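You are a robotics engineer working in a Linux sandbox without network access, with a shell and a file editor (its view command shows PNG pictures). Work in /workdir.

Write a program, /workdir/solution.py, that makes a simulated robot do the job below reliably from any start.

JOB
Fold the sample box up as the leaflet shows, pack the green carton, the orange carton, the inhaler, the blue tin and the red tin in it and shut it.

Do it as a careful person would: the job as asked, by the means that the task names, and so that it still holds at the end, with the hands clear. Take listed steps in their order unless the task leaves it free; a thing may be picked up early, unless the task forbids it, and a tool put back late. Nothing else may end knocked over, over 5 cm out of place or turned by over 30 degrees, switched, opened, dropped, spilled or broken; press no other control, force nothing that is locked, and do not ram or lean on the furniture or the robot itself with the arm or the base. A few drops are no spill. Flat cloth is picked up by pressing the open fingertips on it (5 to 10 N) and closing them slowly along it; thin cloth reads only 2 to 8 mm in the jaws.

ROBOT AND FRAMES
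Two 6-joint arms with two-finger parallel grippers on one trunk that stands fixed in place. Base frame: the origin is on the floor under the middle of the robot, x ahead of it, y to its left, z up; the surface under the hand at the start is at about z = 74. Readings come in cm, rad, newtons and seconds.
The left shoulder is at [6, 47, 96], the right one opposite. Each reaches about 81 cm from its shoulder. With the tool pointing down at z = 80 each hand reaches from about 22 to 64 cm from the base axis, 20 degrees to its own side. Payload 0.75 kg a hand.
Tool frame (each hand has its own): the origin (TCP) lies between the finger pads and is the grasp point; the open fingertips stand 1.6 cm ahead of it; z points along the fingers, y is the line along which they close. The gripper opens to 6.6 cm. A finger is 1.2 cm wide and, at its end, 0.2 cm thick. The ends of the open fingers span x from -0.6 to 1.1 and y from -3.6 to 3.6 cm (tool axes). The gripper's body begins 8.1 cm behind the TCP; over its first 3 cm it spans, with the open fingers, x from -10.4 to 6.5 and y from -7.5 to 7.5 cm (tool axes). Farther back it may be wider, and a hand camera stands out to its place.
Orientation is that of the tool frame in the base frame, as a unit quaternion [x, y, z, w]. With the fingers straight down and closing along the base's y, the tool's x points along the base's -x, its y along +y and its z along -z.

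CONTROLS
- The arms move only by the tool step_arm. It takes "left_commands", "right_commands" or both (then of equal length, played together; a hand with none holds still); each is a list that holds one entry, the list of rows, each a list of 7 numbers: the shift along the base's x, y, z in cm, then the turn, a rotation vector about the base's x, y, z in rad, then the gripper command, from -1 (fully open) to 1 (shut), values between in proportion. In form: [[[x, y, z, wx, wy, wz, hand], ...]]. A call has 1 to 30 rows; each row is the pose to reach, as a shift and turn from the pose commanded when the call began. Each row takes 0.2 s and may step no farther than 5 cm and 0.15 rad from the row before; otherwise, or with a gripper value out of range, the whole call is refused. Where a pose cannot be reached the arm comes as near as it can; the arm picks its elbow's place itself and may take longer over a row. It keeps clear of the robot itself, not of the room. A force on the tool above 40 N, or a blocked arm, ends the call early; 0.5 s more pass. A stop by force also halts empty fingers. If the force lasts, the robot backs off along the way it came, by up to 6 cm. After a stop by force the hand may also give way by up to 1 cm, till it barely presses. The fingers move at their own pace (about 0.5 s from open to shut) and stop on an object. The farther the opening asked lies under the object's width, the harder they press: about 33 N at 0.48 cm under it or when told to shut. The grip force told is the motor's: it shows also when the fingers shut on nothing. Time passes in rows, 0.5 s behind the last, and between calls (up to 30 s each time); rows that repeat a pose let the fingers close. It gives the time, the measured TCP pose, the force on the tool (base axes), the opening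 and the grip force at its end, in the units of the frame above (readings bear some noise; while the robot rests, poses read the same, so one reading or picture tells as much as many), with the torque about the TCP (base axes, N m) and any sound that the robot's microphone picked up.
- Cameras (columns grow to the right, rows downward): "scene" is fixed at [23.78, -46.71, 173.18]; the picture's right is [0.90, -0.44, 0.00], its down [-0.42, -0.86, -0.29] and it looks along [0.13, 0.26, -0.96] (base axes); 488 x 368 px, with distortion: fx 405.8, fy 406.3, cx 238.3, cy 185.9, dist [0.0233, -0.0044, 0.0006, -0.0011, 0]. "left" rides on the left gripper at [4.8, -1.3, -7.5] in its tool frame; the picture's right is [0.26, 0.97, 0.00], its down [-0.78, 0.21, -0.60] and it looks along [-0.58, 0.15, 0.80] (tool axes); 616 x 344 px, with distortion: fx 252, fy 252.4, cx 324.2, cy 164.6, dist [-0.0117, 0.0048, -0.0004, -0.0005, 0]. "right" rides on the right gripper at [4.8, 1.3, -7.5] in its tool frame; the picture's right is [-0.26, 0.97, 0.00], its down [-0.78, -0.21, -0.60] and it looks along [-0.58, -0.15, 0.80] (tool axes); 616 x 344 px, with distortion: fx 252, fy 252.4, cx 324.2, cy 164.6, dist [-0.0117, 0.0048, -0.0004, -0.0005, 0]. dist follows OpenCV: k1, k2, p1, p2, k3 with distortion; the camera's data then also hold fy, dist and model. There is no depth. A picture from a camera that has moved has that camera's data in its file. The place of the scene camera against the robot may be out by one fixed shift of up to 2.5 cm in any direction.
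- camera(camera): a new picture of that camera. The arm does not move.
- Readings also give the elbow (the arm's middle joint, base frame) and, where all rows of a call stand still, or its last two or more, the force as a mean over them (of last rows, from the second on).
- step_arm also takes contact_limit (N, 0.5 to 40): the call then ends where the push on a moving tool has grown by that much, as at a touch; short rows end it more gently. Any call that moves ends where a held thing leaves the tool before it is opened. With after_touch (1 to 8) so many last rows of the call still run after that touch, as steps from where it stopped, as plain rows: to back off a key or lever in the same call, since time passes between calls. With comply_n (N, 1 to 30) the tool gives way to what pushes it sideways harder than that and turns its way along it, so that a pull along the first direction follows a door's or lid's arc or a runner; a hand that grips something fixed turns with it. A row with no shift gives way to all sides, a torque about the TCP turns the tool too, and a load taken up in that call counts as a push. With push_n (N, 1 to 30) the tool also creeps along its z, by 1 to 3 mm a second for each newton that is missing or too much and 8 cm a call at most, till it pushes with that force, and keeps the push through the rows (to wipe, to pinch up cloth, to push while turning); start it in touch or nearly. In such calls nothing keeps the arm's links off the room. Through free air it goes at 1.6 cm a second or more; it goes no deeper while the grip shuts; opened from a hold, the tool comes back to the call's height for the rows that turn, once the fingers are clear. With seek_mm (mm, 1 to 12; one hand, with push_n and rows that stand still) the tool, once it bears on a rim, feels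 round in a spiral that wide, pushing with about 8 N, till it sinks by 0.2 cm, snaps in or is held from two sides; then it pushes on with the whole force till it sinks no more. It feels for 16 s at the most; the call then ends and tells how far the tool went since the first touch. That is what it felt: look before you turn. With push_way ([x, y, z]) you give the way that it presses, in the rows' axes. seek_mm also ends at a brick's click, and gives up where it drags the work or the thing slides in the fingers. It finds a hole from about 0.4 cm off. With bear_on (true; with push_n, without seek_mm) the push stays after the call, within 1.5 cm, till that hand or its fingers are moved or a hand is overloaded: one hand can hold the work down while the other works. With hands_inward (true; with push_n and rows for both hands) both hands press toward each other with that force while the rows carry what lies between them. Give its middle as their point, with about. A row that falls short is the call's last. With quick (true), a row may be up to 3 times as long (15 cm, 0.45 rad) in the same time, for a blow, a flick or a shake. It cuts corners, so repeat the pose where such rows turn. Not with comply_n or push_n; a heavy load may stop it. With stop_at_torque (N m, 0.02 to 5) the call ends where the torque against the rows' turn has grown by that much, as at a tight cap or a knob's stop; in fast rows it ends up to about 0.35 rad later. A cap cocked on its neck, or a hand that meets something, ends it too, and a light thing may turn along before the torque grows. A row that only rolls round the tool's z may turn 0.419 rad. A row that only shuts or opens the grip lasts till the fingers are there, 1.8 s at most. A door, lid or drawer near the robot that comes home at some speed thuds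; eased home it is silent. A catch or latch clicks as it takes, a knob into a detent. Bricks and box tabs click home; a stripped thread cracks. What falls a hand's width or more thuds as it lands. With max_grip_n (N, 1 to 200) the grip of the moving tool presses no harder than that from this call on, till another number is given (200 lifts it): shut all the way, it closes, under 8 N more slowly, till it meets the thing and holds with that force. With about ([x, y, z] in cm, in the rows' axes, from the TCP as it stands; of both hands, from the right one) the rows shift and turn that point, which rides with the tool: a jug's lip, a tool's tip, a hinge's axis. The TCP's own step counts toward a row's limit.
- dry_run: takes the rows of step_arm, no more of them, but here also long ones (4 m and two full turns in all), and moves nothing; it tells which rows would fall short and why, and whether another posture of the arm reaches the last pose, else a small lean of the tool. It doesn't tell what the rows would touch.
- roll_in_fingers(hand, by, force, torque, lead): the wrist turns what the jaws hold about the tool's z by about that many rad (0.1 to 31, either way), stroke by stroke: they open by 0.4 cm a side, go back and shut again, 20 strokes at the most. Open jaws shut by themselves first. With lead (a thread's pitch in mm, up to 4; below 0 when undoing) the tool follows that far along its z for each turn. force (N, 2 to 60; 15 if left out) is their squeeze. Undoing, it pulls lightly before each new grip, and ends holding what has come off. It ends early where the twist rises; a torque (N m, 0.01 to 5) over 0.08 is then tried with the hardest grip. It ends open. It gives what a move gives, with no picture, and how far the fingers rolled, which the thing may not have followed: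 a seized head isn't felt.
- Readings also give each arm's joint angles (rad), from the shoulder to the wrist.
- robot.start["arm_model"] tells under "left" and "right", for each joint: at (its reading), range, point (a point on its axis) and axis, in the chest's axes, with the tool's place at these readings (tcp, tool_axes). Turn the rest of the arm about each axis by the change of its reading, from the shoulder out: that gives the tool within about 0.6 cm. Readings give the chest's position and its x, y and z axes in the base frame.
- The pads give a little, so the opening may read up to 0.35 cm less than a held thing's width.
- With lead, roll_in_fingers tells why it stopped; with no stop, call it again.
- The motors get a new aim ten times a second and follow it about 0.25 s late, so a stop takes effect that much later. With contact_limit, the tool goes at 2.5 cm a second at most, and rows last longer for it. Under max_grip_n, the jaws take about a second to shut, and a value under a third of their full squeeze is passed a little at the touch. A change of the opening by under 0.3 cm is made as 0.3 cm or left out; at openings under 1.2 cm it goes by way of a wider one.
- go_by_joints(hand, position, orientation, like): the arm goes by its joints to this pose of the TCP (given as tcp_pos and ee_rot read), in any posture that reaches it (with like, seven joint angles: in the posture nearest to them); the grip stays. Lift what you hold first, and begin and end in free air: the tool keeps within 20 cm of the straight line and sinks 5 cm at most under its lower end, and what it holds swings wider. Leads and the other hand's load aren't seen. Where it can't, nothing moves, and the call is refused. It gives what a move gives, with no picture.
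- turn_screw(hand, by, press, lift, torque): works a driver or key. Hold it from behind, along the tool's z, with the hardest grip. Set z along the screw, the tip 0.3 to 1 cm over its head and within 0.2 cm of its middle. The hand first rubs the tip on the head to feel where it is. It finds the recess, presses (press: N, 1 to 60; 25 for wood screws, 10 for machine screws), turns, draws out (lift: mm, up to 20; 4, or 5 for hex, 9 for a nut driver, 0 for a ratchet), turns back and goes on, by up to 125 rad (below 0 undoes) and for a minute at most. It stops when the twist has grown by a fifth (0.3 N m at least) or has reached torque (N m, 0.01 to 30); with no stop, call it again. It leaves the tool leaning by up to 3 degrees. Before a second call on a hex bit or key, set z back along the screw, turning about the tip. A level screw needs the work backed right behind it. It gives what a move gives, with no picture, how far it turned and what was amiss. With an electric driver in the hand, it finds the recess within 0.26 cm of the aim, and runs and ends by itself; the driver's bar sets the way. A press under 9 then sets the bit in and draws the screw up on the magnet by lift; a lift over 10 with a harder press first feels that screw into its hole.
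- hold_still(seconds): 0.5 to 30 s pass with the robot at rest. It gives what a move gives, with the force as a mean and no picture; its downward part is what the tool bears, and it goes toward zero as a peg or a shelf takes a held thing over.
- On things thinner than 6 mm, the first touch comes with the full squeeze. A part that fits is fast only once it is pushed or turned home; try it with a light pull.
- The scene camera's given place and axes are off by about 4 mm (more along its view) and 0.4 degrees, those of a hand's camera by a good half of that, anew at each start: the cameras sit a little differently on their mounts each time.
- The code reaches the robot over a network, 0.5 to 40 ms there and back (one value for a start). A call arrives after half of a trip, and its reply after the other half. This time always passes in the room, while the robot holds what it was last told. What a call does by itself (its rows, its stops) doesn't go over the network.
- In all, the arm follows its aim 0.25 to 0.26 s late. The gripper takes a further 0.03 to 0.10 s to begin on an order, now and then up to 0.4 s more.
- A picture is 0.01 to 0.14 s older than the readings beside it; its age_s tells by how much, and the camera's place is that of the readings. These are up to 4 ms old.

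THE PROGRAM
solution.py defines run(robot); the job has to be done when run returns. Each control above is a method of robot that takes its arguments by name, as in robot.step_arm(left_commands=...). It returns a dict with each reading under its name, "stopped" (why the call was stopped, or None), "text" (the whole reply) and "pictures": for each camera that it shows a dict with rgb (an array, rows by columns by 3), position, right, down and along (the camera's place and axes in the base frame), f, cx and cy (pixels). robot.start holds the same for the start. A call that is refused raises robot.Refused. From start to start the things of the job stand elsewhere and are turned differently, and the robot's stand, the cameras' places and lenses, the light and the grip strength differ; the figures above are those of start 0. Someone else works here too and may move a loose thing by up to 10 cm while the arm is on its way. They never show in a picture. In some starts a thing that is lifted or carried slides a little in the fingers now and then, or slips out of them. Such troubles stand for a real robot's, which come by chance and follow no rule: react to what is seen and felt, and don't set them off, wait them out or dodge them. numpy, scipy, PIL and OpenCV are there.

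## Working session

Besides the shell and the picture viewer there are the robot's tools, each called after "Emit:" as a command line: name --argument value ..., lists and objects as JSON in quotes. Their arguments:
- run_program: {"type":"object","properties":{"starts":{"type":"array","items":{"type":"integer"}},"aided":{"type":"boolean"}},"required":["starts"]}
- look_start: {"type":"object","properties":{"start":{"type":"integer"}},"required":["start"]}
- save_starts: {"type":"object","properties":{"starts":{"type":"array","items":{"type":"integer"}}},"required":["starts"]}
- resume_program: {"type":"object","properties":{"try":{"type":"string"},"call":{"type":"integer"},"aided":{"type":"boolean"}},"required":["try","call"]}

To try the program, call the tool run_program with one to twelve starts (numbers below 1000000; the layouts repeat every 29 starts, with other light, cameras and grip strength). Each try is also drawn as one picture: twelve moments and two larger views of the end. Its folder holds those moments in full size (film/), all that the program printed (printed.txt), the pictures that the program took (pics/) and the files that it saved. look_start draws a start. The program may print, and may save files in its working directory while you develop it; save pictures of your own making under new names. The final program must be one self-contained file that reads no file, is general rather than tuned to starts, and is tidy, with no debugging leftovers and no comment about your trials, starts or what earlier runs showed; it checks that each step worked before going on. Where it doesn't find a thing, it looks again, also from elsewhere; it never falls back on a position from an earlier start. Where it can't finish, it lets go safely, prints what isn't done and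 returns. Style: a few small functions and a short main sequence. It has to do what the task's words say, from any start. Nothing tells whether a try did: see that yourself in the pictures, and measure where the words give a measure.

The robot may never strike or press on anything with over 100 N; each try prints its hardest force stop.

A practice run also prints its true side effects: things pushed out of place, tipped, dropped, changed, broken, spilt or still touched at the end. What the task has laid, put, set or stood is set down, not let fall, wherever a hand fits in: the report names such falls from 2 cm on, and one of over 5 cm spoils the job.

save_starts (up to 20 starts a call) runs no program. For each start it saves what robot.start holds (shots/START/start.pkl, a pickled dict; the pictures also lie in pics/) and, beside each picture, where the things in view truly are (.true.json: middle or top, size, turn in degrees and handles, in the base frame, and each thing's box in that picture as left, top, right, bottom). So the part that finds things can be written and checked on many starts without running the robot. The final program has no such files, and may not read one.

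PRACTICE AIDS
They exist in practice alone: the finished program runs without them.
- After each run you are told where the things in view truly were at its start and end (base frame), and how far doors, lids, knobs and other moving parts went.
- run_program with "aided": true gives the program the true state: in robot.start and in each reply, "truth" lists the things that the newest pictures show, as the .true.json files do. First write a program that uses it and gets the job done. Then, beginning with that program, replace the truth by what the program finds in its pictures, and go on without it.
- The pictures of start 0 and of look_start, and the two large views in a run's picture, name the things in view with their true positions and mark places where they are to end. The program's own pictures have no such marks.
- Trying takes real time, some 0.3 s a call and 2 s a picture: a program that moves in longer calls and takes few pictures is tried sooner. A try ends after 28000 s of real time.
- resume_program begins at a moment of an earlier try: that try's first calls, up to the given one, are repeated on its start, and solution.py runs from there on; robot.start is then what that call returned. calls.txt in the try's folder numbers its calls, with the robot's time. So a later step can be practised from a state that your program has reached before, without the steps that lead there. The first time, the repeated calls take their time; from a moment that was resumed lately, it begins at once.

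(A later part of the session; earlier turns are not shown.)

```bash
cd /workdir; cat src/p6.py src/p7.py
```

```text
# ---------------------------------------------------------------- folding a panel up from the table

LOCKED = {'front': 89.5, 'top': 82, 'inner': 97, 'far side': 89.5, 'near side': 89.5, 'far front ear': 90, 'near front ear': 90}


def stroke(arm, C, side, length, angle, most):
    """Hold the card down with one fingertip, catch the panel's edge with the other, and swing it up while closing."""
    def low(tilt, width, x, above=0):
        return C @ jaws(side, tilt, width, x, max(CARD, -width * np.sin(tilt * DEG)) + above), width

    def pivot():
        return at(inv(C) @ arm.pose(), TIP + Y * side * arm.opening() / 2)[0]
    x, tilt = polar(angle) @ (length, CARD / 2) + 0.5 - OPEN, -4.5 if angle < 9 else -0.5
    arm.travel(low(tilt, OPEN, x, 2)[0])
    arm.move(low(tilt, OPEN, x, 1.2), free=True)
    if angle < 9:
        arm.land(low(tilt, OPEN, x)[0])
        arm.press(low(tilt, OPEN, x - 0.4), low(tilt, OPEN, x - 0.8), force=4, speed=3, rub=-5 * C[:3, 0], finger=-side * 3.3, rest=1)
        x = pivot()
        arm.press(low(tilt, OPEN, x), *[low(4.2 * f - 4.7, OPEN - 0.8 * f, x + 0.2 * f) for f in fractions(6)],
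                  force=15, speed=5, max_grip_n=11)
    else:
        arm.land(low(tilt, OPEN, x)[0], finger=side * 3.3)
        x = pivot()
        arm.press(low(0, OPEN, x), low(1, 5.9, x), force=15, speed=3, max_grip_n=11, finger=side * 3.3, rest=2)
    width, x, arm.width = arm.opening(), pivot(), max(0, length * np.cos((most - 47) * DEG))
    try:
        arm.press(C @ jaws(side, 47, width - 0.8, x), force=15, speed=7, finger=side * width / 2, rest=8, holding=True)
    except Failed:
        pass
    arm.width, x = arm.opening(), pivot()
    arm.press(low(47, min(OPEN, arm.width + 1), x), low(3, OPEN, x), force=3, finger=side * 3, max_grip_n=200, speed=8)
    arm.move(low(0, OPEN, x, 2), free=True)


def bend_over(arm, C, side, length, angle, most):
    """Hold the card down with one fingertip and lead the standing panel far over with the other, so that it sets upright."""
    back, lever = min(4.8, 5.9 - polar(angle) @ (length, CARD / 2)), 1.7 + 0.3 * length

    def hand(tilt, width, z=CARD):
        return C @ jaws(side, tilt, width, -back, z), width

    def leading(angle):
        d = polar(angle, lever) + polar(angle - 90, CARD / 2) + (back, -CARD / 2)
        return hand(np.arctan2(d[1], d[0]) / DEG, norm(d))
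    way = [leading(a) for a in np.linspace(85, most, 6)]
    arm.travel(hand(0, OPEN, 7)[0])
    arm.move(hand(2, OPEN, 1.5), free=True)
    arm.land(hand(2, OPEN)[0], finger=side * 3)
    arm.press(hand(5, back + 1.2), way[0], force=4, speed=6, finger=side * 3)
    arm.press(*way[:4], speed=5, finger=side * 1.5)
    arm.press(*way[3:], force=18 if length > 4.5 else 13, speed=4, rest=12)
    arm.press(way[4], way[2], way[0], hand(10, OPEN), force=3, finger=side * 2, speed=8)
    arm.move(hand(0, OPEN, 2), free=True)


class Panel:
    """A panel that is folded up from the table till it rests at `goal` degrees, being bent to `most` for that."""

    def __init__(self, name, length, goal, most, middle=0, offset=0):
        self.name, self.length, self.goal, self.most = name, length, goal, most

        def poses(along, side):
            return [self.frame(along) @ T for T in (jaws(side, -4.5, OPEN, length - 6.1, 0.52), jaws(side, 24, 5, -2.5),
                                                    *[jaws(side, tilt, 4.5, -0.3) for tilt in (27, 37, 47)])]
        self.frame = lambda along: crease(name, middle + along) @ shift(offset, 0, 0)
        self.stance = Stance('right', poses, (0,) if middle else (0, -2.5, 2.5), SIDES)

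    def angle(self, job):
        return job.angle(self.name) + (job.angle('inner') if self.name == 'top' else 0)

    def fold(self, job, later=()):
        def act():
            job.make_room(self.stance, later=later)
            along, side = job.choose(self.stance)
            angle = self.angle(job)
            length = self.length - (0.55 * min(1, angle / 30) if self.name == 'front' else 0)
            (stroke if angle < 60 else bend_over)(job.right, job.box() @ self.frame(along), side, length, angle, self.most)
            job.overlook(job.right, self.frame(0)[:3, 3])
            job.look(guesses(min(angle + 28, self.goal + 8)))

        def guesses(angle=None):
            angle = job.angle(self.name) if angle is None else angle
            return {self.name: angle, 'inner': 5} if self.name == 'top' else {self.name: angle}
        job.attempts(9, f'the {self.name} does not stand', lambda: self.angle(job) >= self.goal, act, guesses)


SIDE_WALLS = [Panel(name, 4.87, 78, 156) for name in ('far side', 'near side')]
FRONT_WALL = [Panel('top', 5.03, 79, 152, offset=0.34), Panel('front', 5.55, 37, 135)]
LID_PARTS = [Panel('flap', 3.99, 44, 102), Panel('far wing', 4.06, 89, 172, -20.1), Panel('near wing', 4.06, 89, 172, -20.1)]


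# ---------------------------------------------------------------- the ears

def sweep(name, side, f, wall=84, z=CARD):
    """One fingertip pins the floor while the other leads an ear in, as f goes from 0 to 1: the pose and the opening."""
    corner = np.array([1 if 'far' in name else -1, 1 if 'front' in name else -1])

    def spot(angle, r):
        return corner * ((9.15, 6.83) + polar(angle + 90, r))
    pin, out = spot(142, 3), 4.68 * np.cos(max(65, wall) * DEG) + 2.1
    ahead = np.sqrt(OPEN ** 2 - (9.15 + out - abs(pin[0])) ** 2) - 6.83 + abs(pin[1])
    first, far = -np.arctan2(out, ahead) / DEG, np.hypot(out, ahead)
    d = spot(first + (134 - first) * f, far + (3 - far) * min(1, 2 * f) ** 2) - pin
    width = min(OPEN, norm(d))
    return lying(*pin, np.arctan2(d[1], d[0]) / DEG, 0) @ jaws(side, 4 - 40 * max(0, f - 0.8), width, 0, z), width


EARS = {name: Stance('right', lambda side: [sweep(name, side, f)[0] for f in (0, 0.5, 1)], SIDES)
        for name in ('far front ear', 'far back ear', 'near back ear', 'near front ear')}


def fold_ear(job, name, later):
    arm, wall = job.right, name.split()[0] + ' side'

    def act():
        job.make_room(EARS[name], later=later)
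        side, = job.choose(EARS[name])

        def hand(f, z=CARD):
            T, width = sweep(name, side, f, job.angle(wall), z)
            return job.box() @ T, width
        way = [hand(f) for f in np.linspace(0, 1, 12)]
        arm.travel(hand(0, 6.5)[0])
        arm.settle()
        arm.move(hand(0, 1.2), free=True)
        arm.land(way[0][0], finger=side * 3)
        arm.press(*way, force=15, finger=side * 1.5, rest=12, speed=9)
        arm.press(*way[-2:-8:-1], force=4, finger=side * 1.5)
        arm.move(shift(0, 0, 7) @ arm.goal, free=True)
        job.overlook(arm, at(inv(job.box()), arm.goal[:3, 3]))
        job.look({name: 72, wall: 78})
    job.attempts(4, f'the {name} does not stay in', lambda: job.angle(name) > 52, act, lambda: {name: 20, wall: 80})
    job.attempts(3, f'the {wall} leans out', lambda: job.angle(wall) > 77, lambda: straighten(job, wall), lambda: {wall: 80})


def straighten(job, wall):
    """Pinch a side wall that leans out and bend it a little past upright."""
    stance = Stance('right', lambda side: [crease(wall) @ jaws(side, 0, 5, -1.2, 1)], SIDES)
    arm, C, (side,) = job.right, job.box() @ crease(wall), job.choose(stance)
    arm.travel(C @ jaws(side, 0, 5, 4.87 * np.cos(job.angle(wall) * DEG) - 3, 5.5), 5)
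    arm.move(C @ jaws(side, 0, 5, -1.2, 1), (C @ jaws(side, 0, 0.3, -0.15, 1), 0.3), 0, C @ jaws(side, 14, 0.3, -0.35, 1), rest=6)
    arm.move((C @ jaws(side, 0, 4, -1.5, 1.5), 4), C @ jaws(side, 0, 4, -1.5, 6.5), free=True)
    job.overlook(arm, crease(wall)[:3, 3])
    job.look({wall: 84})


def fold_walls(job):
    """Leaflet steps 2 to 4: the side walls, the ears, and the front wall with its top creased."""
    steps = [panel.stance for panel in SIDE_WALLS] + list(EARS.values()) + [panel.stance for panel in FRONT_WALL]
    for panel in sorted(SIDE_WALLS, key=lambda panel: -min(0, panel.stance.room(job.room, job.box()).max())):
        panel.fold(job, steps[2:])
    for k, name in enumerate(EARS):
        fold_ear(job, name, steps[3 + k:])
    for panel in FRONT_WALL:
        panel.fold(job, steps[-1:])


# ---------------------------------------------------------------- rolling the front wall over the ears

ACROSS = lying(0, 0, 90, 0)     # x along v


def leaning(degrees):
    """Fingers that point down, and by so much toward the back of the box."""
    return -np.r_[0, polar(degrees)[::-1]]


def pinning(side):
    return tool(leaning(-35), side * X, np.array([0, -3, 0.45]))


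def rolling(lean, side, tilt, width, x, z):
    """Jaws that close along v. As they come upright they lean sideways, which lengthens the arm's reach."""
    return ACROSS @ jaws(side, tilt, width, x, z, lean * np.clip(1.45 + tilt / 25, 0, 1))


PIN = Stance('right', lambda side: [pinning(side)], SIDES)
ROLL = Stance('left', lambda lean, side: [rolling(lean, side, *args) for args in (
    (-45, OPEN, 5.6, 6.4), (-36, 5.5, 2.9, 6.5), (-20, 5, 2.4, 4.9), (2, 1, 6.3, 0.7))], (0, 10, 20), SIDES)


def bear_on(arm, T, width):
    """Hold the floor of the box down till this hand is moved again."""
    arm.travel(T @ shift(0, 0, -8), width)
    arm.settle()
    arm.land(T)
    arm.press(T, force=15, rest=4, bear_on=True)


def roll_over(arm, B, lean, side, start):
    """Push the front wall upright with one finger and lead the inner wall down behind the ears with the other."""
    def pushing(angle, tilt, width=OPEN, gap=0):
        outer = (7.16, CARD / 2) + polar(angle, 3.6) + polar(angle - 90, CARD / 2) + polar(tilt, gap)
        return B @ rolling(lean, side, tilt, width, *outer - polar(tilt, width)), width

    def leading(angle, tilt, gap=0):
        inner = (6.48, 5.05) + polar(angle, 3.9) + polar(angle - 90, CARD / 2)
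        width = (7.3 - inner[0]) / np.cos(tilt * DEG) - gap
        return B @ rolling(lean, side, tilt, width, *inner), width
    first = pushing(start, -42, gap=0.75)[0]
    arm.travel(first @ shift(0, 0, -5), over=12)
    arm.settle()
    for way in ([first], [pushing(a, -43) for a in (start, 58, 70)], [pushing(a, -45) for a in (80, 90)],
                [pushing(90, -47, w) for w in (6, 5.6)], [leading(160, -36)], [leading(175, -27)], [leading(190, -20)],
                [leading(205, -14)], [leading(220, -9, 0.2)]):
        arm.follow(*way, tries=3)


def squeeze_home(arm, B, lean, side):
    """Squeeze the two walls together low down, rocking the fingers till the tabs click into their slots."""
    def hand(tilt, width, z):
        return B @ rolling(lean, side, tilt, width, 7.3 - width * np.cos(tilt * DEG), z + lean / 100)
    for tilt, width, z in ((-4, 3.9, 1.4), (0, 3.6, 0.65), (0, 2.6, 0.6)):
        arm.follow((hand(tilt, width, z), width))
    arm.follow((hand(0, 1.9, 0.6), 0), tries=1, rest=8, max_grip_n=200)
    for _ in range(6):
        for tilt, z in ((-11, 0.8), (1, 0.6)):
            arm.follow(hand(tilt, arm.opening() - 0.15, z), tries=1, rest=3)
        if arm.clicks >= 2 or arm.opening() < 0.9:
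            return True
    return False


def lock_front(job):
    """Leaflet step 5."""
    def act():
        job.make_room(ROLL, PIN)
        way = job.choose(ROLL)
        job.park(job.right)
        job.left.travel(shift(0, 6, 9) @ job.box() @ ROLL.poses[ROLL.choices.index(way), 0], over=14)
        job.look()
        bear_on(job.right, job.box() @ pinning(*job.choose(PIN)), 3)
        roll_over(job.left, job.box(), *way, job.angle('front'))
        job.locked = squeeze_home(job.left, job.box(), *way)
        job.left.let_go()
        job.right.let_go()
        need(job.locked)
        for name, angle in LOCKED.items():
            job.belief.expect(name, angle, 0.5)
        job.park(job.left)
        job.look({'front': 90})
        job.locked = job.angle('front') > 80
    job.attempts(4, 'the front wall is not locked', lambda: job.locked, act, lambda: {'front': 50, 'top': 72, 'inner': 25})


def crease_lid(job):
    """The folds of leaflet step 7, which are made while the table still backs the lid."""
    for k, panel in enumerate(LID_PARTS):
        panel.fold(job, [p.stance for p in LID_PARTS[k + 1:]])


# ---------------------------------------------------------------- raising the back wall and the lid

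def on_lid(back, lid, flap=0, panel='lid'):
    angles = {'back': back, 'lid': lid, 'flap': flap}
    return panel_frames([angles.get(name, 0) * DEG for name in NAMES])[NAMES.index(panel)]


def spreading(end, side, width, z=CARD):
    return lying(6 * end, -9.9, 90 - 9 * end, 0) @ jaws(side, 25, width, 0, z), width


def on_wing(side, back, lid=0):
    return on_lid(back, lid) @ tool(leaning(-45), side * X, np.array([8.6, -19.5, 2]))


def holding_down(side):
    return tool(leaning(23), side * Y, np.array([-4, -1, 0.4]))


SPREAD = {end: Stance('right', lambda side: [spreading(end, side, w)[0] for w in (0.2, OPEN)], SIDES) for end in SIDES}
HOLD = Stance('left', lambda side: [holding_down(side)], [1])
RAISE = Stance('right', lambda side: [on_wing(side, back, 4) for back in (0, 45, 90)], SIDES)


def spread_ear(job, end):
    """Stand behind a back ear and open the fingers, so that it sets square and lets the back wall come up."""
    name = ('far' if end > 0 else 'near') + ' back ear'

    def act():
        job.make_room(SPREAD[end], later=[*SPREAD.values(), HOLD, RAISE])
        arm, B, (side,) = job.right, job.box(), job.choose(SPREAD[end])
        arm.travel(B @ spreading(end, side, 0.2, 6.5)[0], 0.2)
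        arm.settle()
        arm.land(B @ spreading(end, side, 0.2)[0])
        arm.press((B @ spreading(end, side, OPEN)[0], OPEN), force=10, finger=side * 2, speed=4, rest=10)
        arm.press((B @ spreading(end, side, 3)[0], 3), force=4, finger=side * 2, speed=6)
        arm.move(shift(0, 0, 7) @ arm.goal, free=True)
        job.overlook(arm, (6 * end, -7, 0))
        job.belief.expect(name, 86, 3)
        job.look()
    job.attempts(3, f'the {name} is in the way', lambda: job.angle(name) > 79, act)


def raise_lid(job):
    """Leaflet step 6: with the floor held down, the lid is led up by a wing till the back wall stands."""
    def act():
        job.make_room(RAISE, HOLD, later=(*SLOTS.values(), LOWER, TUCK))
        arm, B, (side,) = job.right, job.box(), job.choose(RAISE)
        first = B @ on_wing(side, job.angle('back'), job.angle('lid'))
        arm.travel(first @ shift(0, 0, -5), 3)
        bear_on(job.left, B @ holding_down(1), 0.2)
        arm.settle()
        arm.move(first, 0, max_grip_n=200)
        arm.move(*[B @ on_wing(side, back, 4) for back in range(10, 81, 10) if back > job.angle('back')], speed=8, holding=True)
        arm.follow(B @ on_wing(side, 90, 4), holding=True, rest=7)
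        arm.move(*[B @ on_wing(side, back, 95 - back) for back in (80, 70, 60, 50, 40, 28)], speed=8, rest=12)
        arm.move(B @ on_wing(side, 34, 50), B @ on_wing(side, 40, 33), speed=8)
        arm.move(3, arm.goal @ shift(0, 0, -6))
        job.left.let_go()
        job.park(job.left)
        job.park(arm)
        job.look({'back': 42, 'lid': 20})
    for end in SIDES:
        spread_ear(job, end)
    job.attempts(3, 'the back wall does not stand', lambda: job.angle('back') > 30, act, lambda: {'back': 20, 'lid': 5})


# ---------------------------------------------------------------- shutting

def lid_spot(back, lid, gap=0):
    return at(on_lid(back, lid), (0, -16.24, -0.25 - gap))


def pushing_lid(side, back, lid, gap=0):
    return tool(leaning(-55 + max(0, back + lid - 70) / 3), side * X, lid_spot(back, lid, gap))


def astride(side, lid, behind=-7.5, width=None):
    """One fingertip on the lid and the other behind the back wall, or, with a width given, still above it."""
    d = lid_spot(90, lid)[1:] - (behind, 4.1)
    lean, width = (25, width) if width else (np.arctan2(d[1], d[0]) / DEG, norm(d))
    return tool(leaning(-lean), side * Y, lid_spot(90, lid), side * width / 2), width


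def fronting(side, v, z):
    return tool(leaning(45), side * X, np.array([0, v, z]))


def on_flap(side, lid, flap, gap=0):
    return fronting(side, *at(on_lid(90, lid, flap, 'flap'), (0, -27.56, -0.25 - gap))[1:])


LOWER = Stance('right', lambda side, turned: [pushing_lid(side, 42, 20), pushing_lid(side, 90, 55), astride(turned, 55, width=0.2)[0],
                                              astride(turned, 62)[0], astride(turned, 92)[0]], SIDES, SIDES)
TUCK = Stance('left', lambda side: [fronting(side, 10.5, 4), fronting(side, 7.5, 4), on_flap(side, 66, 108)], SIDES)


def lower_lid(job, side, turned):
    """Push the lid over till its wings are in, and end astride its crease."""
    arm, B, back, lid = job.right, job.box(), job.angle('back'), job.angle('lid')
    first = B @ pushing_lid(side, back, lid, 1)
    arm.travel(shift(*-5 * B[:3, 1]) @ first, 0.2, over=23)
    arm.move(first, free=True)
    arm.settle()
    for angles in ((back, lid), (65, lid + 3), (90, min(lid + 10, 50)), (90, 55)):
        arm.follow(B @ pushing_lid(side, *angles))
    arm.move(*[(B @ astride(turned, 55, width=w)[0], w) for w in (0.2, 6.4)], speed=8)
    for behind in (-8.2, -7.5):
        T, width = astride(turned, 62, behind)
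        arm.follow((B @ T, width))


def tuck_flap(job, side, turned):
    """Bend the flap back with the left hand while the right lowers the lid, and push the lid home."""
    left, right, B = job.left, job.right, job.box()

    def lower(lid):
        T, width = astride(turned, lid)
        right.follow((B @ T, width), speed=5)
    left.move(B @ fronting(side, 10.5, 5), B @ fronting(side, 10.5, 10.5), B @ on_flap(side, 62, job.angle('flap'), 1.2), free=True)
    left.settle()
    left.follow(B @ on_flap(side, 62, 85), speed=5)
    for lid, flap in ((66, 108), (71, 108), (76, 104)):
        left.follow(B @ on_flap(side, lid, flap), speed=5)
        lower(lid)
    left.move(left.goal @ shift(0, 0, -2), speed=5)
    for lid in (84, 93):
        lower(lid)
    right.move(OPEN, shift(*Z - 0.3 * B[:3, 1]) @ right.goal)
    right.move(shift(*8 * Z - 4 * B[:3, 1]) @ right.goal, free=True)


def shut_lid(job):
    """Leaflet step 8."""
    def act():
        job.make_room(LOWER, TUCK)
        (side,), (push, turned), B = job.choose(TUCK), job.choose(LOWER), job.box()
        job.left.travel(B @ fronting(side, 9.5, 4), over=10)
        job.left.settle()
        job.left.move(B @ fronting(side, 7.5, 4), speed=5)
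        lower_lid(job, push, turned)
        tuck_flap(job, side, turned)
        job.park(job.left)
        job.overlook(job.right, (0, 0, 0), 22)
        job.belief.expect('flap', 88, 3)
        job.look({'back': 88, 'lid': 92})
    job.attempts(3, 'the lid does not stay shut', lambda: job.angle('back') + job.angle('lid') > 174, act,
                 lambda: {'back': 45, 'lid': 45})
```

```bash
cd /workdir; cat src/p8.py src/p9.py dev/harness.py dev/lib.py dev/build.py dev/at.py dev/ed.py
```

```text
# ---------------------------------------------------------------- packing

LEANS = np.arange(-40, 41, 10)
FINGERS = np.array([(0.2 + x * (0.65 + 0.42 * back), y * (0.2 + 0.47 * back), 1.6 - back)
                    for back in np.arange(0, 9.1, 0.5) for x in SIDES for y in SIDES])


def gripping(sample, spin, lean, tilt=0):
    """The tool pose, in a sample's frame, with the open fingers astride it and touching what it lies on."""
    R = rot(X * tilt * DEG) @ rot(Y * lean * DEG)
    tip = (-lean / 50, 0, 0.75 * np.sin(abs(lean) * DEG) + OPEN / 2 * np.sin(abs(tilt) * DEG))
    return lying(*sample.grip, spin, 0) @ pose(R, tip) @ tool(-Z, Y, 0)


def in_slot(sample, yaw):
    return lying(*sample.slot, yaw, CARD + 0.55)


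def outside(P):
    """How far points (box frame) lie outside the walls."""
    return np.maximum(np.abs(P[..., 0]) - 9.15, np.abs(P[..., 1]) - 6.7)


def box_gap(T, width):
    """The room that the hand has, at poses in the box frame, from the walls and the raised lid."""
    P = at(T, np.r_[FINGERS + np.sign(FINGERS) * Y * width / 2, HULL[2:]])
    ring = outside(P)
    walls = np.maximum(ring * np.sign(ring[..., :4].mean(-1, keepdims=True)) - 0.2, P[..., 2] - 5.2)
    lid = np.max([P[..., 1] + 6.7 + 0.35 * P[..., 2], np.abs(P[..., 0]) - 10, P[..., 2] - 20], 0)
    return np.minimum(walls, lid).min(-1)


def slot_stance(sample):
    """The ways of setting a sample down in its place that keep the hand off the walls."""
    yaws = range(0, 360, 30) if sample.round else (90, -90)
    stance = Stance('left', lambda spin, lean, yaw: [in_slot(sample, yaw) @ gripping(sample, spin, lean)],
                    [0] if sample.round else (0, 180), LEANS[1:-1], yaws, slack=0.9)
    stance.keep(box_gap(stance.poses[:, 0], sample.width + 0.3) > -0.45)
    return stance


SLOTS = {sample.name: slot_stance(sample) for sample in SAMPLES}


def plan_packing(job, sample, T):
    """The grip on a sample that lies at T, and the pose (box frame) in which the hand sets it down."""
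    def worth(spare):
        return np.minimum(spare, 1.5) + 3 * np.minimum(spare, 0)
    room, B, slot = job.room, job.box(), SLOTS[sample.name]
    ways = ([0], LEANS, range(0, 360, 20), [0]) if sample.round else ((0, 180), LEANS, range(-20, 21, 10), range(-18, 19, 9))
    spin, lean, skew, tilt = lattice(*ways)
    picks = np.array([T @ gripping(sample, *args) for args in zip(spin + skew, lean, tilt)])
    raised = shift(0, 0, 1.5) @ picks
    pick = np.minimum(room.for_hand(-1, raised[:, None]), box_gap(inv(B) @ raised, sample.width + 1.5)) + 0.7
    pick = worth(pick) - 0.015 * np.abs(lean) - 0.006 * tilt ** 2 - 0.05 * np.abs(skew) * (not sample.round)
    place = worth(slot.room(room, B)) + np.minimum(box_gap(slot.poses[:, 0], sample.width + 0.3), 0.5)
    end_spin, end_lean, _ = np.transpose(slot.choices)
    roll = np.abs(ik(-1, picks)[:, None, 5] - ik(-1, B @ slot.poses[:, 0])[:, 5])
    score = pick[:, None] + place - 0.003 * (lean[:, None] - end_lean) ** 2 - 99 * (spin[:, None] != end_spin) - 0.1 * roll
    i, j = np.unravel_index(score.argmax(), score.shape)
    job.debug = (lean[i], skew[i], tilt[i], end_lean[j], round(pick[i], 1), round(place[j], 1), round(roll[i, j], 1))
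    return inv(T) @ picks[i], slot.poses[j, 0]


def approach(job, sample):
    """Bring the open hand over a sample till its camera finds it where it was expected."""
    arm, T = job.left, locate(job, sample)
    for _ in range(5):
        grip, place = plan_packing(job, sample, T)
        arm.travel(T @ grip @ shift(0, 0, -6), OPEN)
        job.views, last = [job.view('left'), job.view('scene')], T
        T = locate(job, sample)
        T = T @ lying(0, 0, (heading(last) - heading(T)) * sample.round, 0)
        if np.abs(at(T, sample.points) - at(last, sample.points)).max() < 1.5:
            return T @ grip, place
    raise Failed(f'the {sample.name} cannot be made out')


def haul(job, T):
    """The way to T: low over the table, and just high enough over the box's walls."""
    way = job.left.route(T, 4.4)[:-1]
    way = way[:1] + [between(A, B, f) for A, B in zip(way, way[1:]) for f in fractions(4)]
    rise = [TABLE + np.interp(outside(at(inv(job.box()) @ P, TIP)), (5, 11), (7.5, 4.4)) - at(P, HULL)[:, 2].min() for P in way]
    return [shift(0, 0, max(0, up)) @ P for P, up in zip(way, rise)]


def packed(job, sample):
    """Whether it was seen in the box, clear of where the lid's wings and flap come down."""
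    P = at(inv(job.box()) @ job.seen[sample.name], sample.points)
    return np.abs(P[:, 0]).max() < 8.5 and -7.5 < P[:, 1].min() and P[:, 1].max() < 5.7


def take(arm, sample, T):
    """Feel for what the sample lies on, lift the fingertips a little, and grip."""
    arm.move((T @ shift(0, 0, -2.8), min(OPEN, sample.width + 3)), free=True)
    arm.settle()
    arm.land(T)
    arm.move(shift(0, 0, arm.pose()[2, 3] - T[2, 3] + 0.4 - 2.3 * abs(T[2, 1])) @ T, free=True)
    arm.move(0, max_grip_n=20, rest=3)
    need(abs(arm.opening() - sample.width) < 0.7)


def pack(job, sample):
    def act():
        job.room.things.pop(sample.name, None)
        arm, (pick, place) = job.left, approach(job, sample)
        take(arm, sample, pick)
        T = job.box() @ place
        arm.move(*haul(job, T), free=True, holding=True)
        need(abs(arm.opening() - sample.width) < 0.7)
        arm.settle()
        arm.move(T, speed=6, holding=True)
        job.seen[sample.name] = job.box() @ in_slot(sample, 90)
        arm.move(sample.width + 0.6, max_grip_n=200, rest=2)
        arm.move(T @ shift(0, 0, -3), shift(0, 0, 5) @ T @ shift(0, 0, -3), free=True)
        job.overlook(arm, (0, 0, 0), 17)
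        job.look()
        locate(job, sample)
    job.attempts(5, f'the {sample.name} is not in the box', lambda: packed(job, sample), act)


def pack_all(job):
    job.make_room(*SLOTS.values(), later=(LOWER, TUCK))
    job.park(job.right)
    for _ in range(2):
        for sample in SAMPLES:
            pack(job, sample)
        for sample in SAMPLES:
            locate(job, sample)
    need(all(packed(job, sample) for sample in SAMPLES), 'not all of the samples lie in the box')


# ---------------------------------------------------------------- the job

STEPS = (('find the things', survey), ('fold the walls', fold_walls), ('lock the front wall', lock_front),
         ('crease the lid', crease_lid), ('raise the lid', raise_lid), ('pack the samples', pack_all),
         ('shut the lid', shut_lid))


def run(robot):
    job = Job(robot)
    for k, (_, step) in enumerate(STEPS):
        try:
            step(job)
        except (Failed, robot.Refused) as error:
            job.release()
            print(f'Stopped, as {error}. Not done: ' + ', '.join(name for name, _ in STEPS[k:]))
            return


# ================================================================ DEV HARNESS
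import pickle, time, sys, os, traceback, copy, resource
np.set_printoptions(precision=2, suppress=True, linewidth=170)
TRUE = {'front': 'front wall', 'top': 'wall top', 'inner': 'inner wall', 'back': 'back wall', 'lid': 'lid', 'flap': 'lid flap'}
for _a, _b in (('far', 'left'), ('near', 'right')):
    TRUE.update({_a + ' side': _b + ' side', _a + ' front ear': _b + ' front ear', _a + ' back ear': _b + ' back ear', _a + ' wing': _b + ' lid wing'})
SHORT = {n: ''.join(w[0] for w in n.split()).upper() if ' ' in n else n for n in TRUE}
LOG = None


def log(*a):
    print(*a, file=LOG, flush=True)


def xyw(T):
    return '(%.1f %.1f %.1f)' % (T[0, 3], T[1, 3], heading(T))


class Proxy:
    def __init__(s, robot):
        s._r, s.start, s.Refused, s.t, s.truth, s.pics = robot, robot.start, robot.Refused, robot.start.get('t', 0), {}, []
        s.calls, s.fresh = open('calls.pkl', 'wb'), {}
        s.note(robot.start)

    def note(s, r):
        s.t = r.get('t', s.t)
        for t in r.get('truth') or []:
            s.truth[t['name'].replace('sample box ', '')] = t
            s.fresh[t['name'].replace('sample box ', '')] = s.t

    def __getattr__(s, name):
        f = getattr(s._r, name)

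        def call(**kw):
            r = f(**kw)
            s.note(r)
            if name == 'camera':
                p = dict(r['pictures'][kw['camera']])
                p['png'] = cv2.imencode('.png', p.pop('rgb'))[1]
                s.pics.append((kw['camera'], p))
            else:
                pickle.dump((s.t, name, kw, {k: v for k, v in r.items() if k not in ('pictures', 'truth', 'arm_model')}, brief(s), sys._getframe(2).f_code.co_name), s.calls)
                s.calls.flush()
                ex = [l[:150] for l in r['text'].split('\n') if 'reach' in l or l.startswith('heard')]
                if r.get('stopped') or ex:
                    log('   ! %.1f' % s.t, (r.get('stopped') or '')[:110], *ex, '<', ' '.join(sys._getframe(k).f_code.co_name for k in (2, 3, 4)))
            return r
        return call


def tbox(robot):
    b = robot.truth.get('sample box')
    if b:
        yaw = (b['yaw'] - 180) * DEG
        ax = [robot.truth[n] for n in ('front wall', 'back wall', 'left side', 'right side') if robot.fresh.get(n) == robot.fresh['sample box']]
        if ax:
            yaw += (np.arctan2(ax[0]['axis'][1], ax[0]['axis'][0]) - yaw + np.pi / 4) % (np.pi / 2) - np.pi / 4
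        return lying(*b['centre'][:2], yaw / DEG)


def brief(robot):
    B = tbox(robot)
    if B is None:
        return ''
    return xyw(B) + ' tilt %s ' % robot.truth['sample box']['tilt'] + ' '.join('%s=%.0f' % (SHORT[n], robot.truth[m]['now']) for n, m in TRUE.items() if m in robot.truth and abs(robot.truth[m]['now']) > 0.5)


def compare(job):
    robot, B = job.robot, tbox(job.robot)
    s = xyw(job.box())
    if B is None:
        return s + ' ' + ' '.join('%s=%.0f' % (SHORT[n], job.angle(n)) for n in TRUE if abs(job.angle(n)) > 1)
    s += ' off ' + xyw(inv(B) @ job.box())
    for n, m in TRUE.items():
        if m in robot.truth and (abs(robot.truth[m]['now']) > 1 or abs(job.angle(n)) > 1):
            d = job.angle(n) - robot.truth[m]['now']
            s += ' %s=%.0f' % (SHORT[n], robot.truth[m]['now']) + ('(%+.0f)' % d + '*' * int(abs(d) > 8) if abs(d) > 2.5 else '')
    return s


def state(job):
    d = {k: v for k, v in job.__dict__.items() if k not in ('robot', 'belief', 'room', 'right', 'left', 'angle', 'box', 'views')}
    arms = {a.side: {k: ({q: w for q, w in v.items() if q not in ('pictures', 'truth', 'text', 'arm_model')} if k == 'reading' else v)
                     for k, v in a.__dict__.items() if k not in ('robot', 'belief')} for a in (job.right, job.left)}
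    return copy.deepcopy(dict(job=d, arms=arms, belief=job.belief.__dict__, room=job.room.__dict__, t=job.robot.t, step=CURRENT[0], truth=job.robot.truth, fresh=job.robot.fresh))


def restore(job, d):
    job.__dict__.update(d['job']); job.belief.__dict__.update(d['belief']); job.room.__dict__.update(d['room'])
    job.right.__dict__.update(d['arms']['right']); job.left.__dict__.update(d['arms']['left'])


def record(job, kind, before, args):
    with open('looks.pkl', 'ab') as f:
        pickle.dump(dict(kind=kind, before=before, after=state(job), args=args, pics=job.robot.pics), f)
    job.robot.pics = []


CURRENT = [0]
_look = Job.look


def _logged_look(job, *a, **k):
    before, t0 = state(job), time.process_time()
    if CURRENT[0]:
        job.robot.pics = []
    out = _look(job, *a, **k)
    log('look %.1f' % job.robot.t, compare(job), '| %.1fs' % (time.process_time() - t0))
    if CONFIG.get('rescue') and CURRENT[0]:
        robot, B = job.robot, tbox(job.robot)
        E = inv(B) @ job.box()
        if norm(E[:2, 3]) > 1.6 or abs(heading(E)) > 4:
            log('  RESCUE box'); job.belief.place(B, 0.3)
        for n, m in TRUE.items():
            if m in robot.truth and robot.fresh[m] > robot.t - 12 and abs(job.angle(n) - robot.truth[m]['now']) > 9:
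                log('  RESCUE', n); job.belief.expect(n, robot.truth[m]['now'], 2)
    if CURRENT[0]:
        record(job, 'look', before, (a, k))
    return out


_locate = locate


def locate(job, sample):
    before = state(job)
    T = _locate(job, sample)
    t = job.robot.truth.get(sample.name)
    if CURRENT[0]:
        log('  locate %.1f' % job.robot.t, sample.name, xyw(T), 'in box', xyw(inv(job.box()) @ T), *(['off', xyw(inv(lying(*t['centre'][:2], t['yaw'])) @ T), 'z', t['centre'][2], 'tilt', t['tilt']] if t else []))
        record(job, 'locate', before, sample.name)
    return T


_take = take


def take(arm, sample, T):
    log('> take', sample.name, JOB[0].debug)
    try:
        _take(arm, sample, T)
    finally:
        log('  opening', arm.opening(), 'dz %.2f' % (arm.pose()[2, 3] - T[2, 3]))


JOB = []


Job.look = _logged_look


def _trace(name, show):
    f = globals().get(name)

    def g(*a, **k):
        log('>', name, show(*a))
        try:
            return f(*a, **k)
        except Failed as e:
            log('  FAILED in', name, e)
            raise
    if f:
        globals()[name] = g


_trace('stroke', lambda arm, C, side, length, angle, most: 'side %d len %.1f from %.0f' % (side, length, angle))
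_trace('bend_over', lambda arm, C, side, length, angle, most: 'side %d len %.1f from %.0f' % (side, length, angle))
_trace('carry', lambda job, grip, via, goal: xyw(goal))
for _n in ('fold_ear', 'straighten', 'spread_ear'):
    _trace(_n, lambda job, name, *a: name)
for _n in ('roll_over', 'squeeze_home', 'lower_lid', 'tuck_flap', 'bear_on'):
    _trace(_n, lambda *a: '')


def run(robot):
    global LOG
    LOG = open('log.txt', 'w')
    robot = Proxy(robot)
    job, first = Job(robot), 0
    JOB.append(job)
    if CONFIG.get('resume'):
        best = None
        with open('/workdir/runs/%s/looks.pkl' % CONFIG['resume'], 'rb') as f:
            try:
                while True:
                    d = pickle.load(f)['after']
                    if best is None or abs(d['t'] - robot.t) <= abs(best['t'] - robot.t):
                        best = d
            except EOFError:
                pass
        restore(job, best)
        robot.truth = {**best['truth'], **robot.truth}; robot.fresh = {**best['fresh'], **robot.fresh}
        first = CONFIG.get('first', max(1, best['step']))
        log('resumed', CONFIG['resume'], best['t'], robot.t, first)
        CURRENT[0] = first
        record(job, 'resume', state(job), None)
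    try:
        if 'patch' in CONFIG:
            exec(CONFIG['patch'], globals(), dict(job=job))
        for k, (name, step) in enumerate(STEPS):
            if first <= k <= CONFIG.get('last', 99):
                CURRENT[0] = k
                log('==', name, '%.0f' % robot.t)
                before = state(job)
                step(job)
                if k == 0:
                    record(job, 'survey', before, None)
                    log('leaflet', xyw(job.room.leaflet), 'board', [(k[:3], xyw(v[0])) for k, v in job.room.things.items()], 'edge', job.room.edge, 'calib', job.belief.x[:6] / DEG, job.belief.x[12:18] / DEG)
        log('DONE %.0f' % robot.t)
    except (Failed, robot.Refused) as error:
        log('STOPPED', error, '%.0f' % robot.t, traceback.format_exc().split('\n')[-4].strip()[:100])
        job.release()
    except Exception:
        log('CRASH', traceback.format_exc())
    log('cpu %.0f mem %.0f' % (time.process_time(), resource.getrusage(0).ru_maxrss / 1024))
import glob,os,sys,pickle,json,time
for _f in sorted(glob.glob('/workdir/src/p[0-9].py')): exec(compile(open(_f).read(),_f,'exec'),globals())
np.set_printoptions(precision=2,suppress=True,linewidth=170)
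def things(n):
    T={}
    for f in glob.glob(f'/workdir/shots/{n}/pics/*.true.json'):
        for t in json.load(open(f))['things']: T[t['name']]=t
    return T
def grid(ims,n):
    ims=list(ims); h=max(i.shape[0] for i in ims); w=max(i.shape[1] for i in ims)
    ims=[cv2.copyMakeBorder(i,0,h-i.shape[0],0,w-i.shape[1],0) for i in ims]
    while len(ims)%n: ims.append(ims[0]*0)
    return np.vstack([np.hstack(ims[i:i+n]) for i in range(0,len(ims),n)])
def xyw(T): return '(%5.1f %5.1f %4.0f)'%(T[0,3],T[1,3],heading(T))
def records(run):
    d=glob.glob('/workdir/runs/%s'%run)[0]; out=[]
    with open(d+'/looks.pkl','rb') as f:
        try:
            while True: out.append(pickle.load(f))
        except EOFError: pass
    return out
def calls(run):
    d=glob.glob('/workdir/runs/%s'%run)[0]; out=[]
    with open(d+'/calls.pkl','rb') as f:
        try:
            while True: out.append(pickle.load(f))
        except EOFError: pass
    return out
def belief_of(st):
    import copy; b=Belief(); b.__dict__.update(copy.deepcopy(st['belief'])); return b
def views_of(rec,b):
    return [View(n,dict(p,rgb=cv2.imdecode(p['png'],1)),b) for n,p in rec['pics']]
def bgr(v,label=''):
    im=np.ascontiguousarray(v.pic['rgb'][:,:,::-1]); cv2.putText(im,label,(4,16),0,0.55,(255,0,255),2); return im
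"""build.py final | build.py key=value ..."""
import glob,sys
src=''.join(open(f).read() for f in sorted(glob.glob('/workdir/src/p[0-9].py')))
if sys.argv[1:]!=['final']:
    cfg={}
    for a in sys.argv[1:]:
        k,v=a.split('=',1); cfg[k]=int(v) if v.isdigit() else open(v[1:]).read() if v.startswith('@') else v
    src+=open('/workdir/dev/harness.py').read()+'\n\nCONFIG = %r\n'%cfg
compile(src,'solution.py','exec'); open('/workdir/solution.py','w').write(src); print(len(src.split('\n')),'lines')
import sys,glob
d=glob.glob('/workdir/runs/%s*'%sys.argv[1])[0]; t=float(sys.argv[2])
L=[l.split() for l in open(d+'/calls.txt')]; c=[l for l in L if abs(float(l[1])-t)<0.11 and l[3]=='camera']
print(d.split('/')[-1],c[-3:])
def sub(f,a,b,n=1):
    f='/workdir/'+f; s=open(f).read(); assert a in s,(f,a[:60]); assert n==0 or s.count(a)==n,(f,a[:60],s.count(a)); open(f,'w').write(s.replace(a,b))
def cut(f,a,z,b):
    """replace from the start of a up to (not including) z"""
    f='/workdir/'+f; s=open(f).read(); i=s.index(a); j=s.index(z,i+1) if z else len(s); open(f,'w').write(s[:i]+b+s[j:])
```

```bash
cd /workdir; for s in 18 25 0; do echo == $s; cat runs/079_start$s/log.txt | cut -c1-260; done
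```

```text
== 18
== find the things 0
STOPPED the blue tin is not to be seen 73 File "solution.py", line 982, in locate
cpu 9 mem 245
== 25
== find the things 0
STOPPED the green carton is not to be seen 80 File "solution.py", line 982, in locate
cpu 11 mem 245
== 0
== find the things 0
look 67.6 (42.9 -26.8 5.9) off (0.4 -0.2 -0.4) | 0.7s
leaflet (69.0 -25.9 14.0) board [('boa', '(39.8 11.5 19.0)'), ('gre', '(42.8 1.0 -163.0)'), ('ora', '(41.0 7.2 -163.0)'), ('inh', '(38.8 14.0 -163.0)'), ('blu', '(40.8 21.2 19.0)'), ('red', '(33.5 19.2 19.0)')] edge 20.5 calib [-0.07  0.08 -0.39 -0.21 -0.48 -1
== fold the walls 68
> stroke side 1 len 4.9 from -0
look 92.7 (41.9 -27.4 5.7) off (0.5 -0.2 -0.0) FS=14 | 0.8s
> stroke side 1 len 4.9 from 13
look 109.5 (40.3 -27.9 5.5) off (0.4 -0.2 -0.3) FS=32 | 0.8s
> stroke side 1 len 4.9 from 31
look 126.1 (39.9 -28.5 5.9) off (0.4 -0.2 -0.4) FS=66 | 0.8s
> bend_over side 1 len 4.9 from 67
   ! 139.8 stopped in row 14 (right hand): the held thing left the tool; the commanded pose is now the measured one < move press bend_over
   ! 141.1 stopped in row 3 (right hand): the force on the tool passed its limit at 42 N (the readings are from after the < move press bend_over
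  FAILED in bend_over a move was stopped
look 144.9 (40.7 -30.4 11.3) off (0.7 -2.3 4.9) back=-1 FS=133(-73)* FFE=-36(+36)* FBE=-36(+36)* | 0.8s
  RESCUE box
  RESCUE far side
  RESCUE far front ear
  RESCUE far back ear
> stroke side 1 len 4.9 from 0
   ! 152.4  heard: thud < move travel stroke
look 167.6 (34.4 -23.1 -6.7) off (0.5 -0.1 -0.3) back=3(-3) FS=80(+54)* FFE=-28(-8)* FBE=-27(-9)* NS=0 NBE=1 | 0.7s
  RESCUE far side
> carry (42.0 -27.0 -5.0)
look 185.9 (42.3 -27.0 -5.5) off (0.4 -0.2 -0.3) back=3(-3) lid=-1 flap=1 FS=87 FFE=-28(-6) FBE=-27(-9)* NBE=1 | 0.6s
> stroke side -1 len 4.9 from 1
look 203.8 (41.3 -27.1 -4.7) off (0.5 -0.2 -0.2) back=3(-3) lid=-1 flap=1 FS=86 FFE=-28(-4) FBE=-27(-8) NBE=1 | 0.8s
> stroke side -1 len 4.9 from 0
   ! 212.1 stopped in row 3 (right hand): the force on the tool passed its limit at 40 N (the readings are from after the < move press stroke
  FAILED in stroke a move was stopped
look 215.3 (41.9 -27.3 -5.8) off (0.5 -0.2 -0.0) back=3(-3) lid=-1 flap=1 FS=86 FFE=-28 FBE=-27(-7) NBE=1 | 0.8s
> stroke side -1 len 4.9 from 1
   ! 227.3 stopped in row 10 (right hand): the held thing left the tool; the commanded pose is now the measured one < move press stroke
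look 232.2 (42.4 -27.4 -5.9) off (0.5 -0.2 -0.2) back=3(-3) lid=-1 flap=1 FS=86 FFE=-28 FBE=-27 NS=24(-3) | 0.8s
> stroke side -1 len 4.9 from 21
look 249.1 (42.2 -27.5 -5.0) off (0.5 -0.2 -0.4) back=3(-3) lid=-1 flap=1 FS=86 FFE=-28 FBE=-27 NS=36 | 0.6s
> stroke side -1 len 4.9 from 35
look 265.4 (41.9 -27.5 -4.7) off (0.5 -0.2 -0.1) back=3(-3) lid=-2 flap=1 FS=86 FFE=-28 FBE=-27 NS=58 NBE=-1 | 0.8s
> stroke side -1 len 4.9 from 57
look 281.7 (41.3 -27.6 -4.6) off (0.5 -0.2 0.0) back=3(-3) lid=-2 flap=1 FS=86 FFE=-28 FBE=-27 NS=70 NBE=-1 | 0.9s
> bend_over side -1 len 4.9 from 69
look 301.0 (41.6 -27.6 -3.9) off (0.5 -0.2 -0.4) back=3(-3) lid=-2 flap=1 FS=85 FFE=-28 FBE=-27 NS=82(-4) NFE=-11(+11)* NBE=-11(+11)* | 0.8s
  RESCUE near front ear
  RESCUE near back ear
> bend_over side -1 len 4.9 from 78
look 319.8 (42.3 -27.8 -4.0) off (0.5 -0.2 -0.0) back=3(-3) lid=-1 flap=1 FS=85 FFE=-28 FBE=-27 NS=86 NFE=-14 NBE=-14 | 0.7s
> fold_ear far front ear
look 344.3 (39.2 -23.9 -24.8) off (0.6 -0.1 -0.5) back=4(-3) lid=-1 flap=1 FS=34 FFE=-6(+3) FBE=-2(-25)* NS=86(-3) NFE=-14 NBE=-14 | 0.7s
  RESCUE far back ear
look 366.4 (38.1 -24.9 -21.6) off (0.5 -0.1 -0.5) back=4(-4) lid=-1 flap=1 FS=34 FFE=-4(+3) FBE=-3 NS=85(-4) NFE=-14(+3) NBE=-14 | 0.8s
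look 387.7 (37.0 -25.7 -17.6) off (0.5 -0.1 -0.1) back=4(-4) lid=-1 flap=1 FS=33 FFE=-4(+3) FBE=-3 NS=85(-5) NFE=-14(+3) NBE=-14(+3) | 1.0s
look 410.0 (35.9 -26.7 -14.1) off (0.5 -0.2 -0.2) back=4(-4) lid=-1 flap=1 FS=32 FFE=-4(+3) FBE=-2 NS=85(-5) NFE=-14(+3) NBE=-14(+3) | 0.9s
  FAILED in fold_ear the far front ear does not stay in
STOPPED the far front ear does not stay in 410 File "solution.py", line 24, in need
cpu 28 mem 246
```

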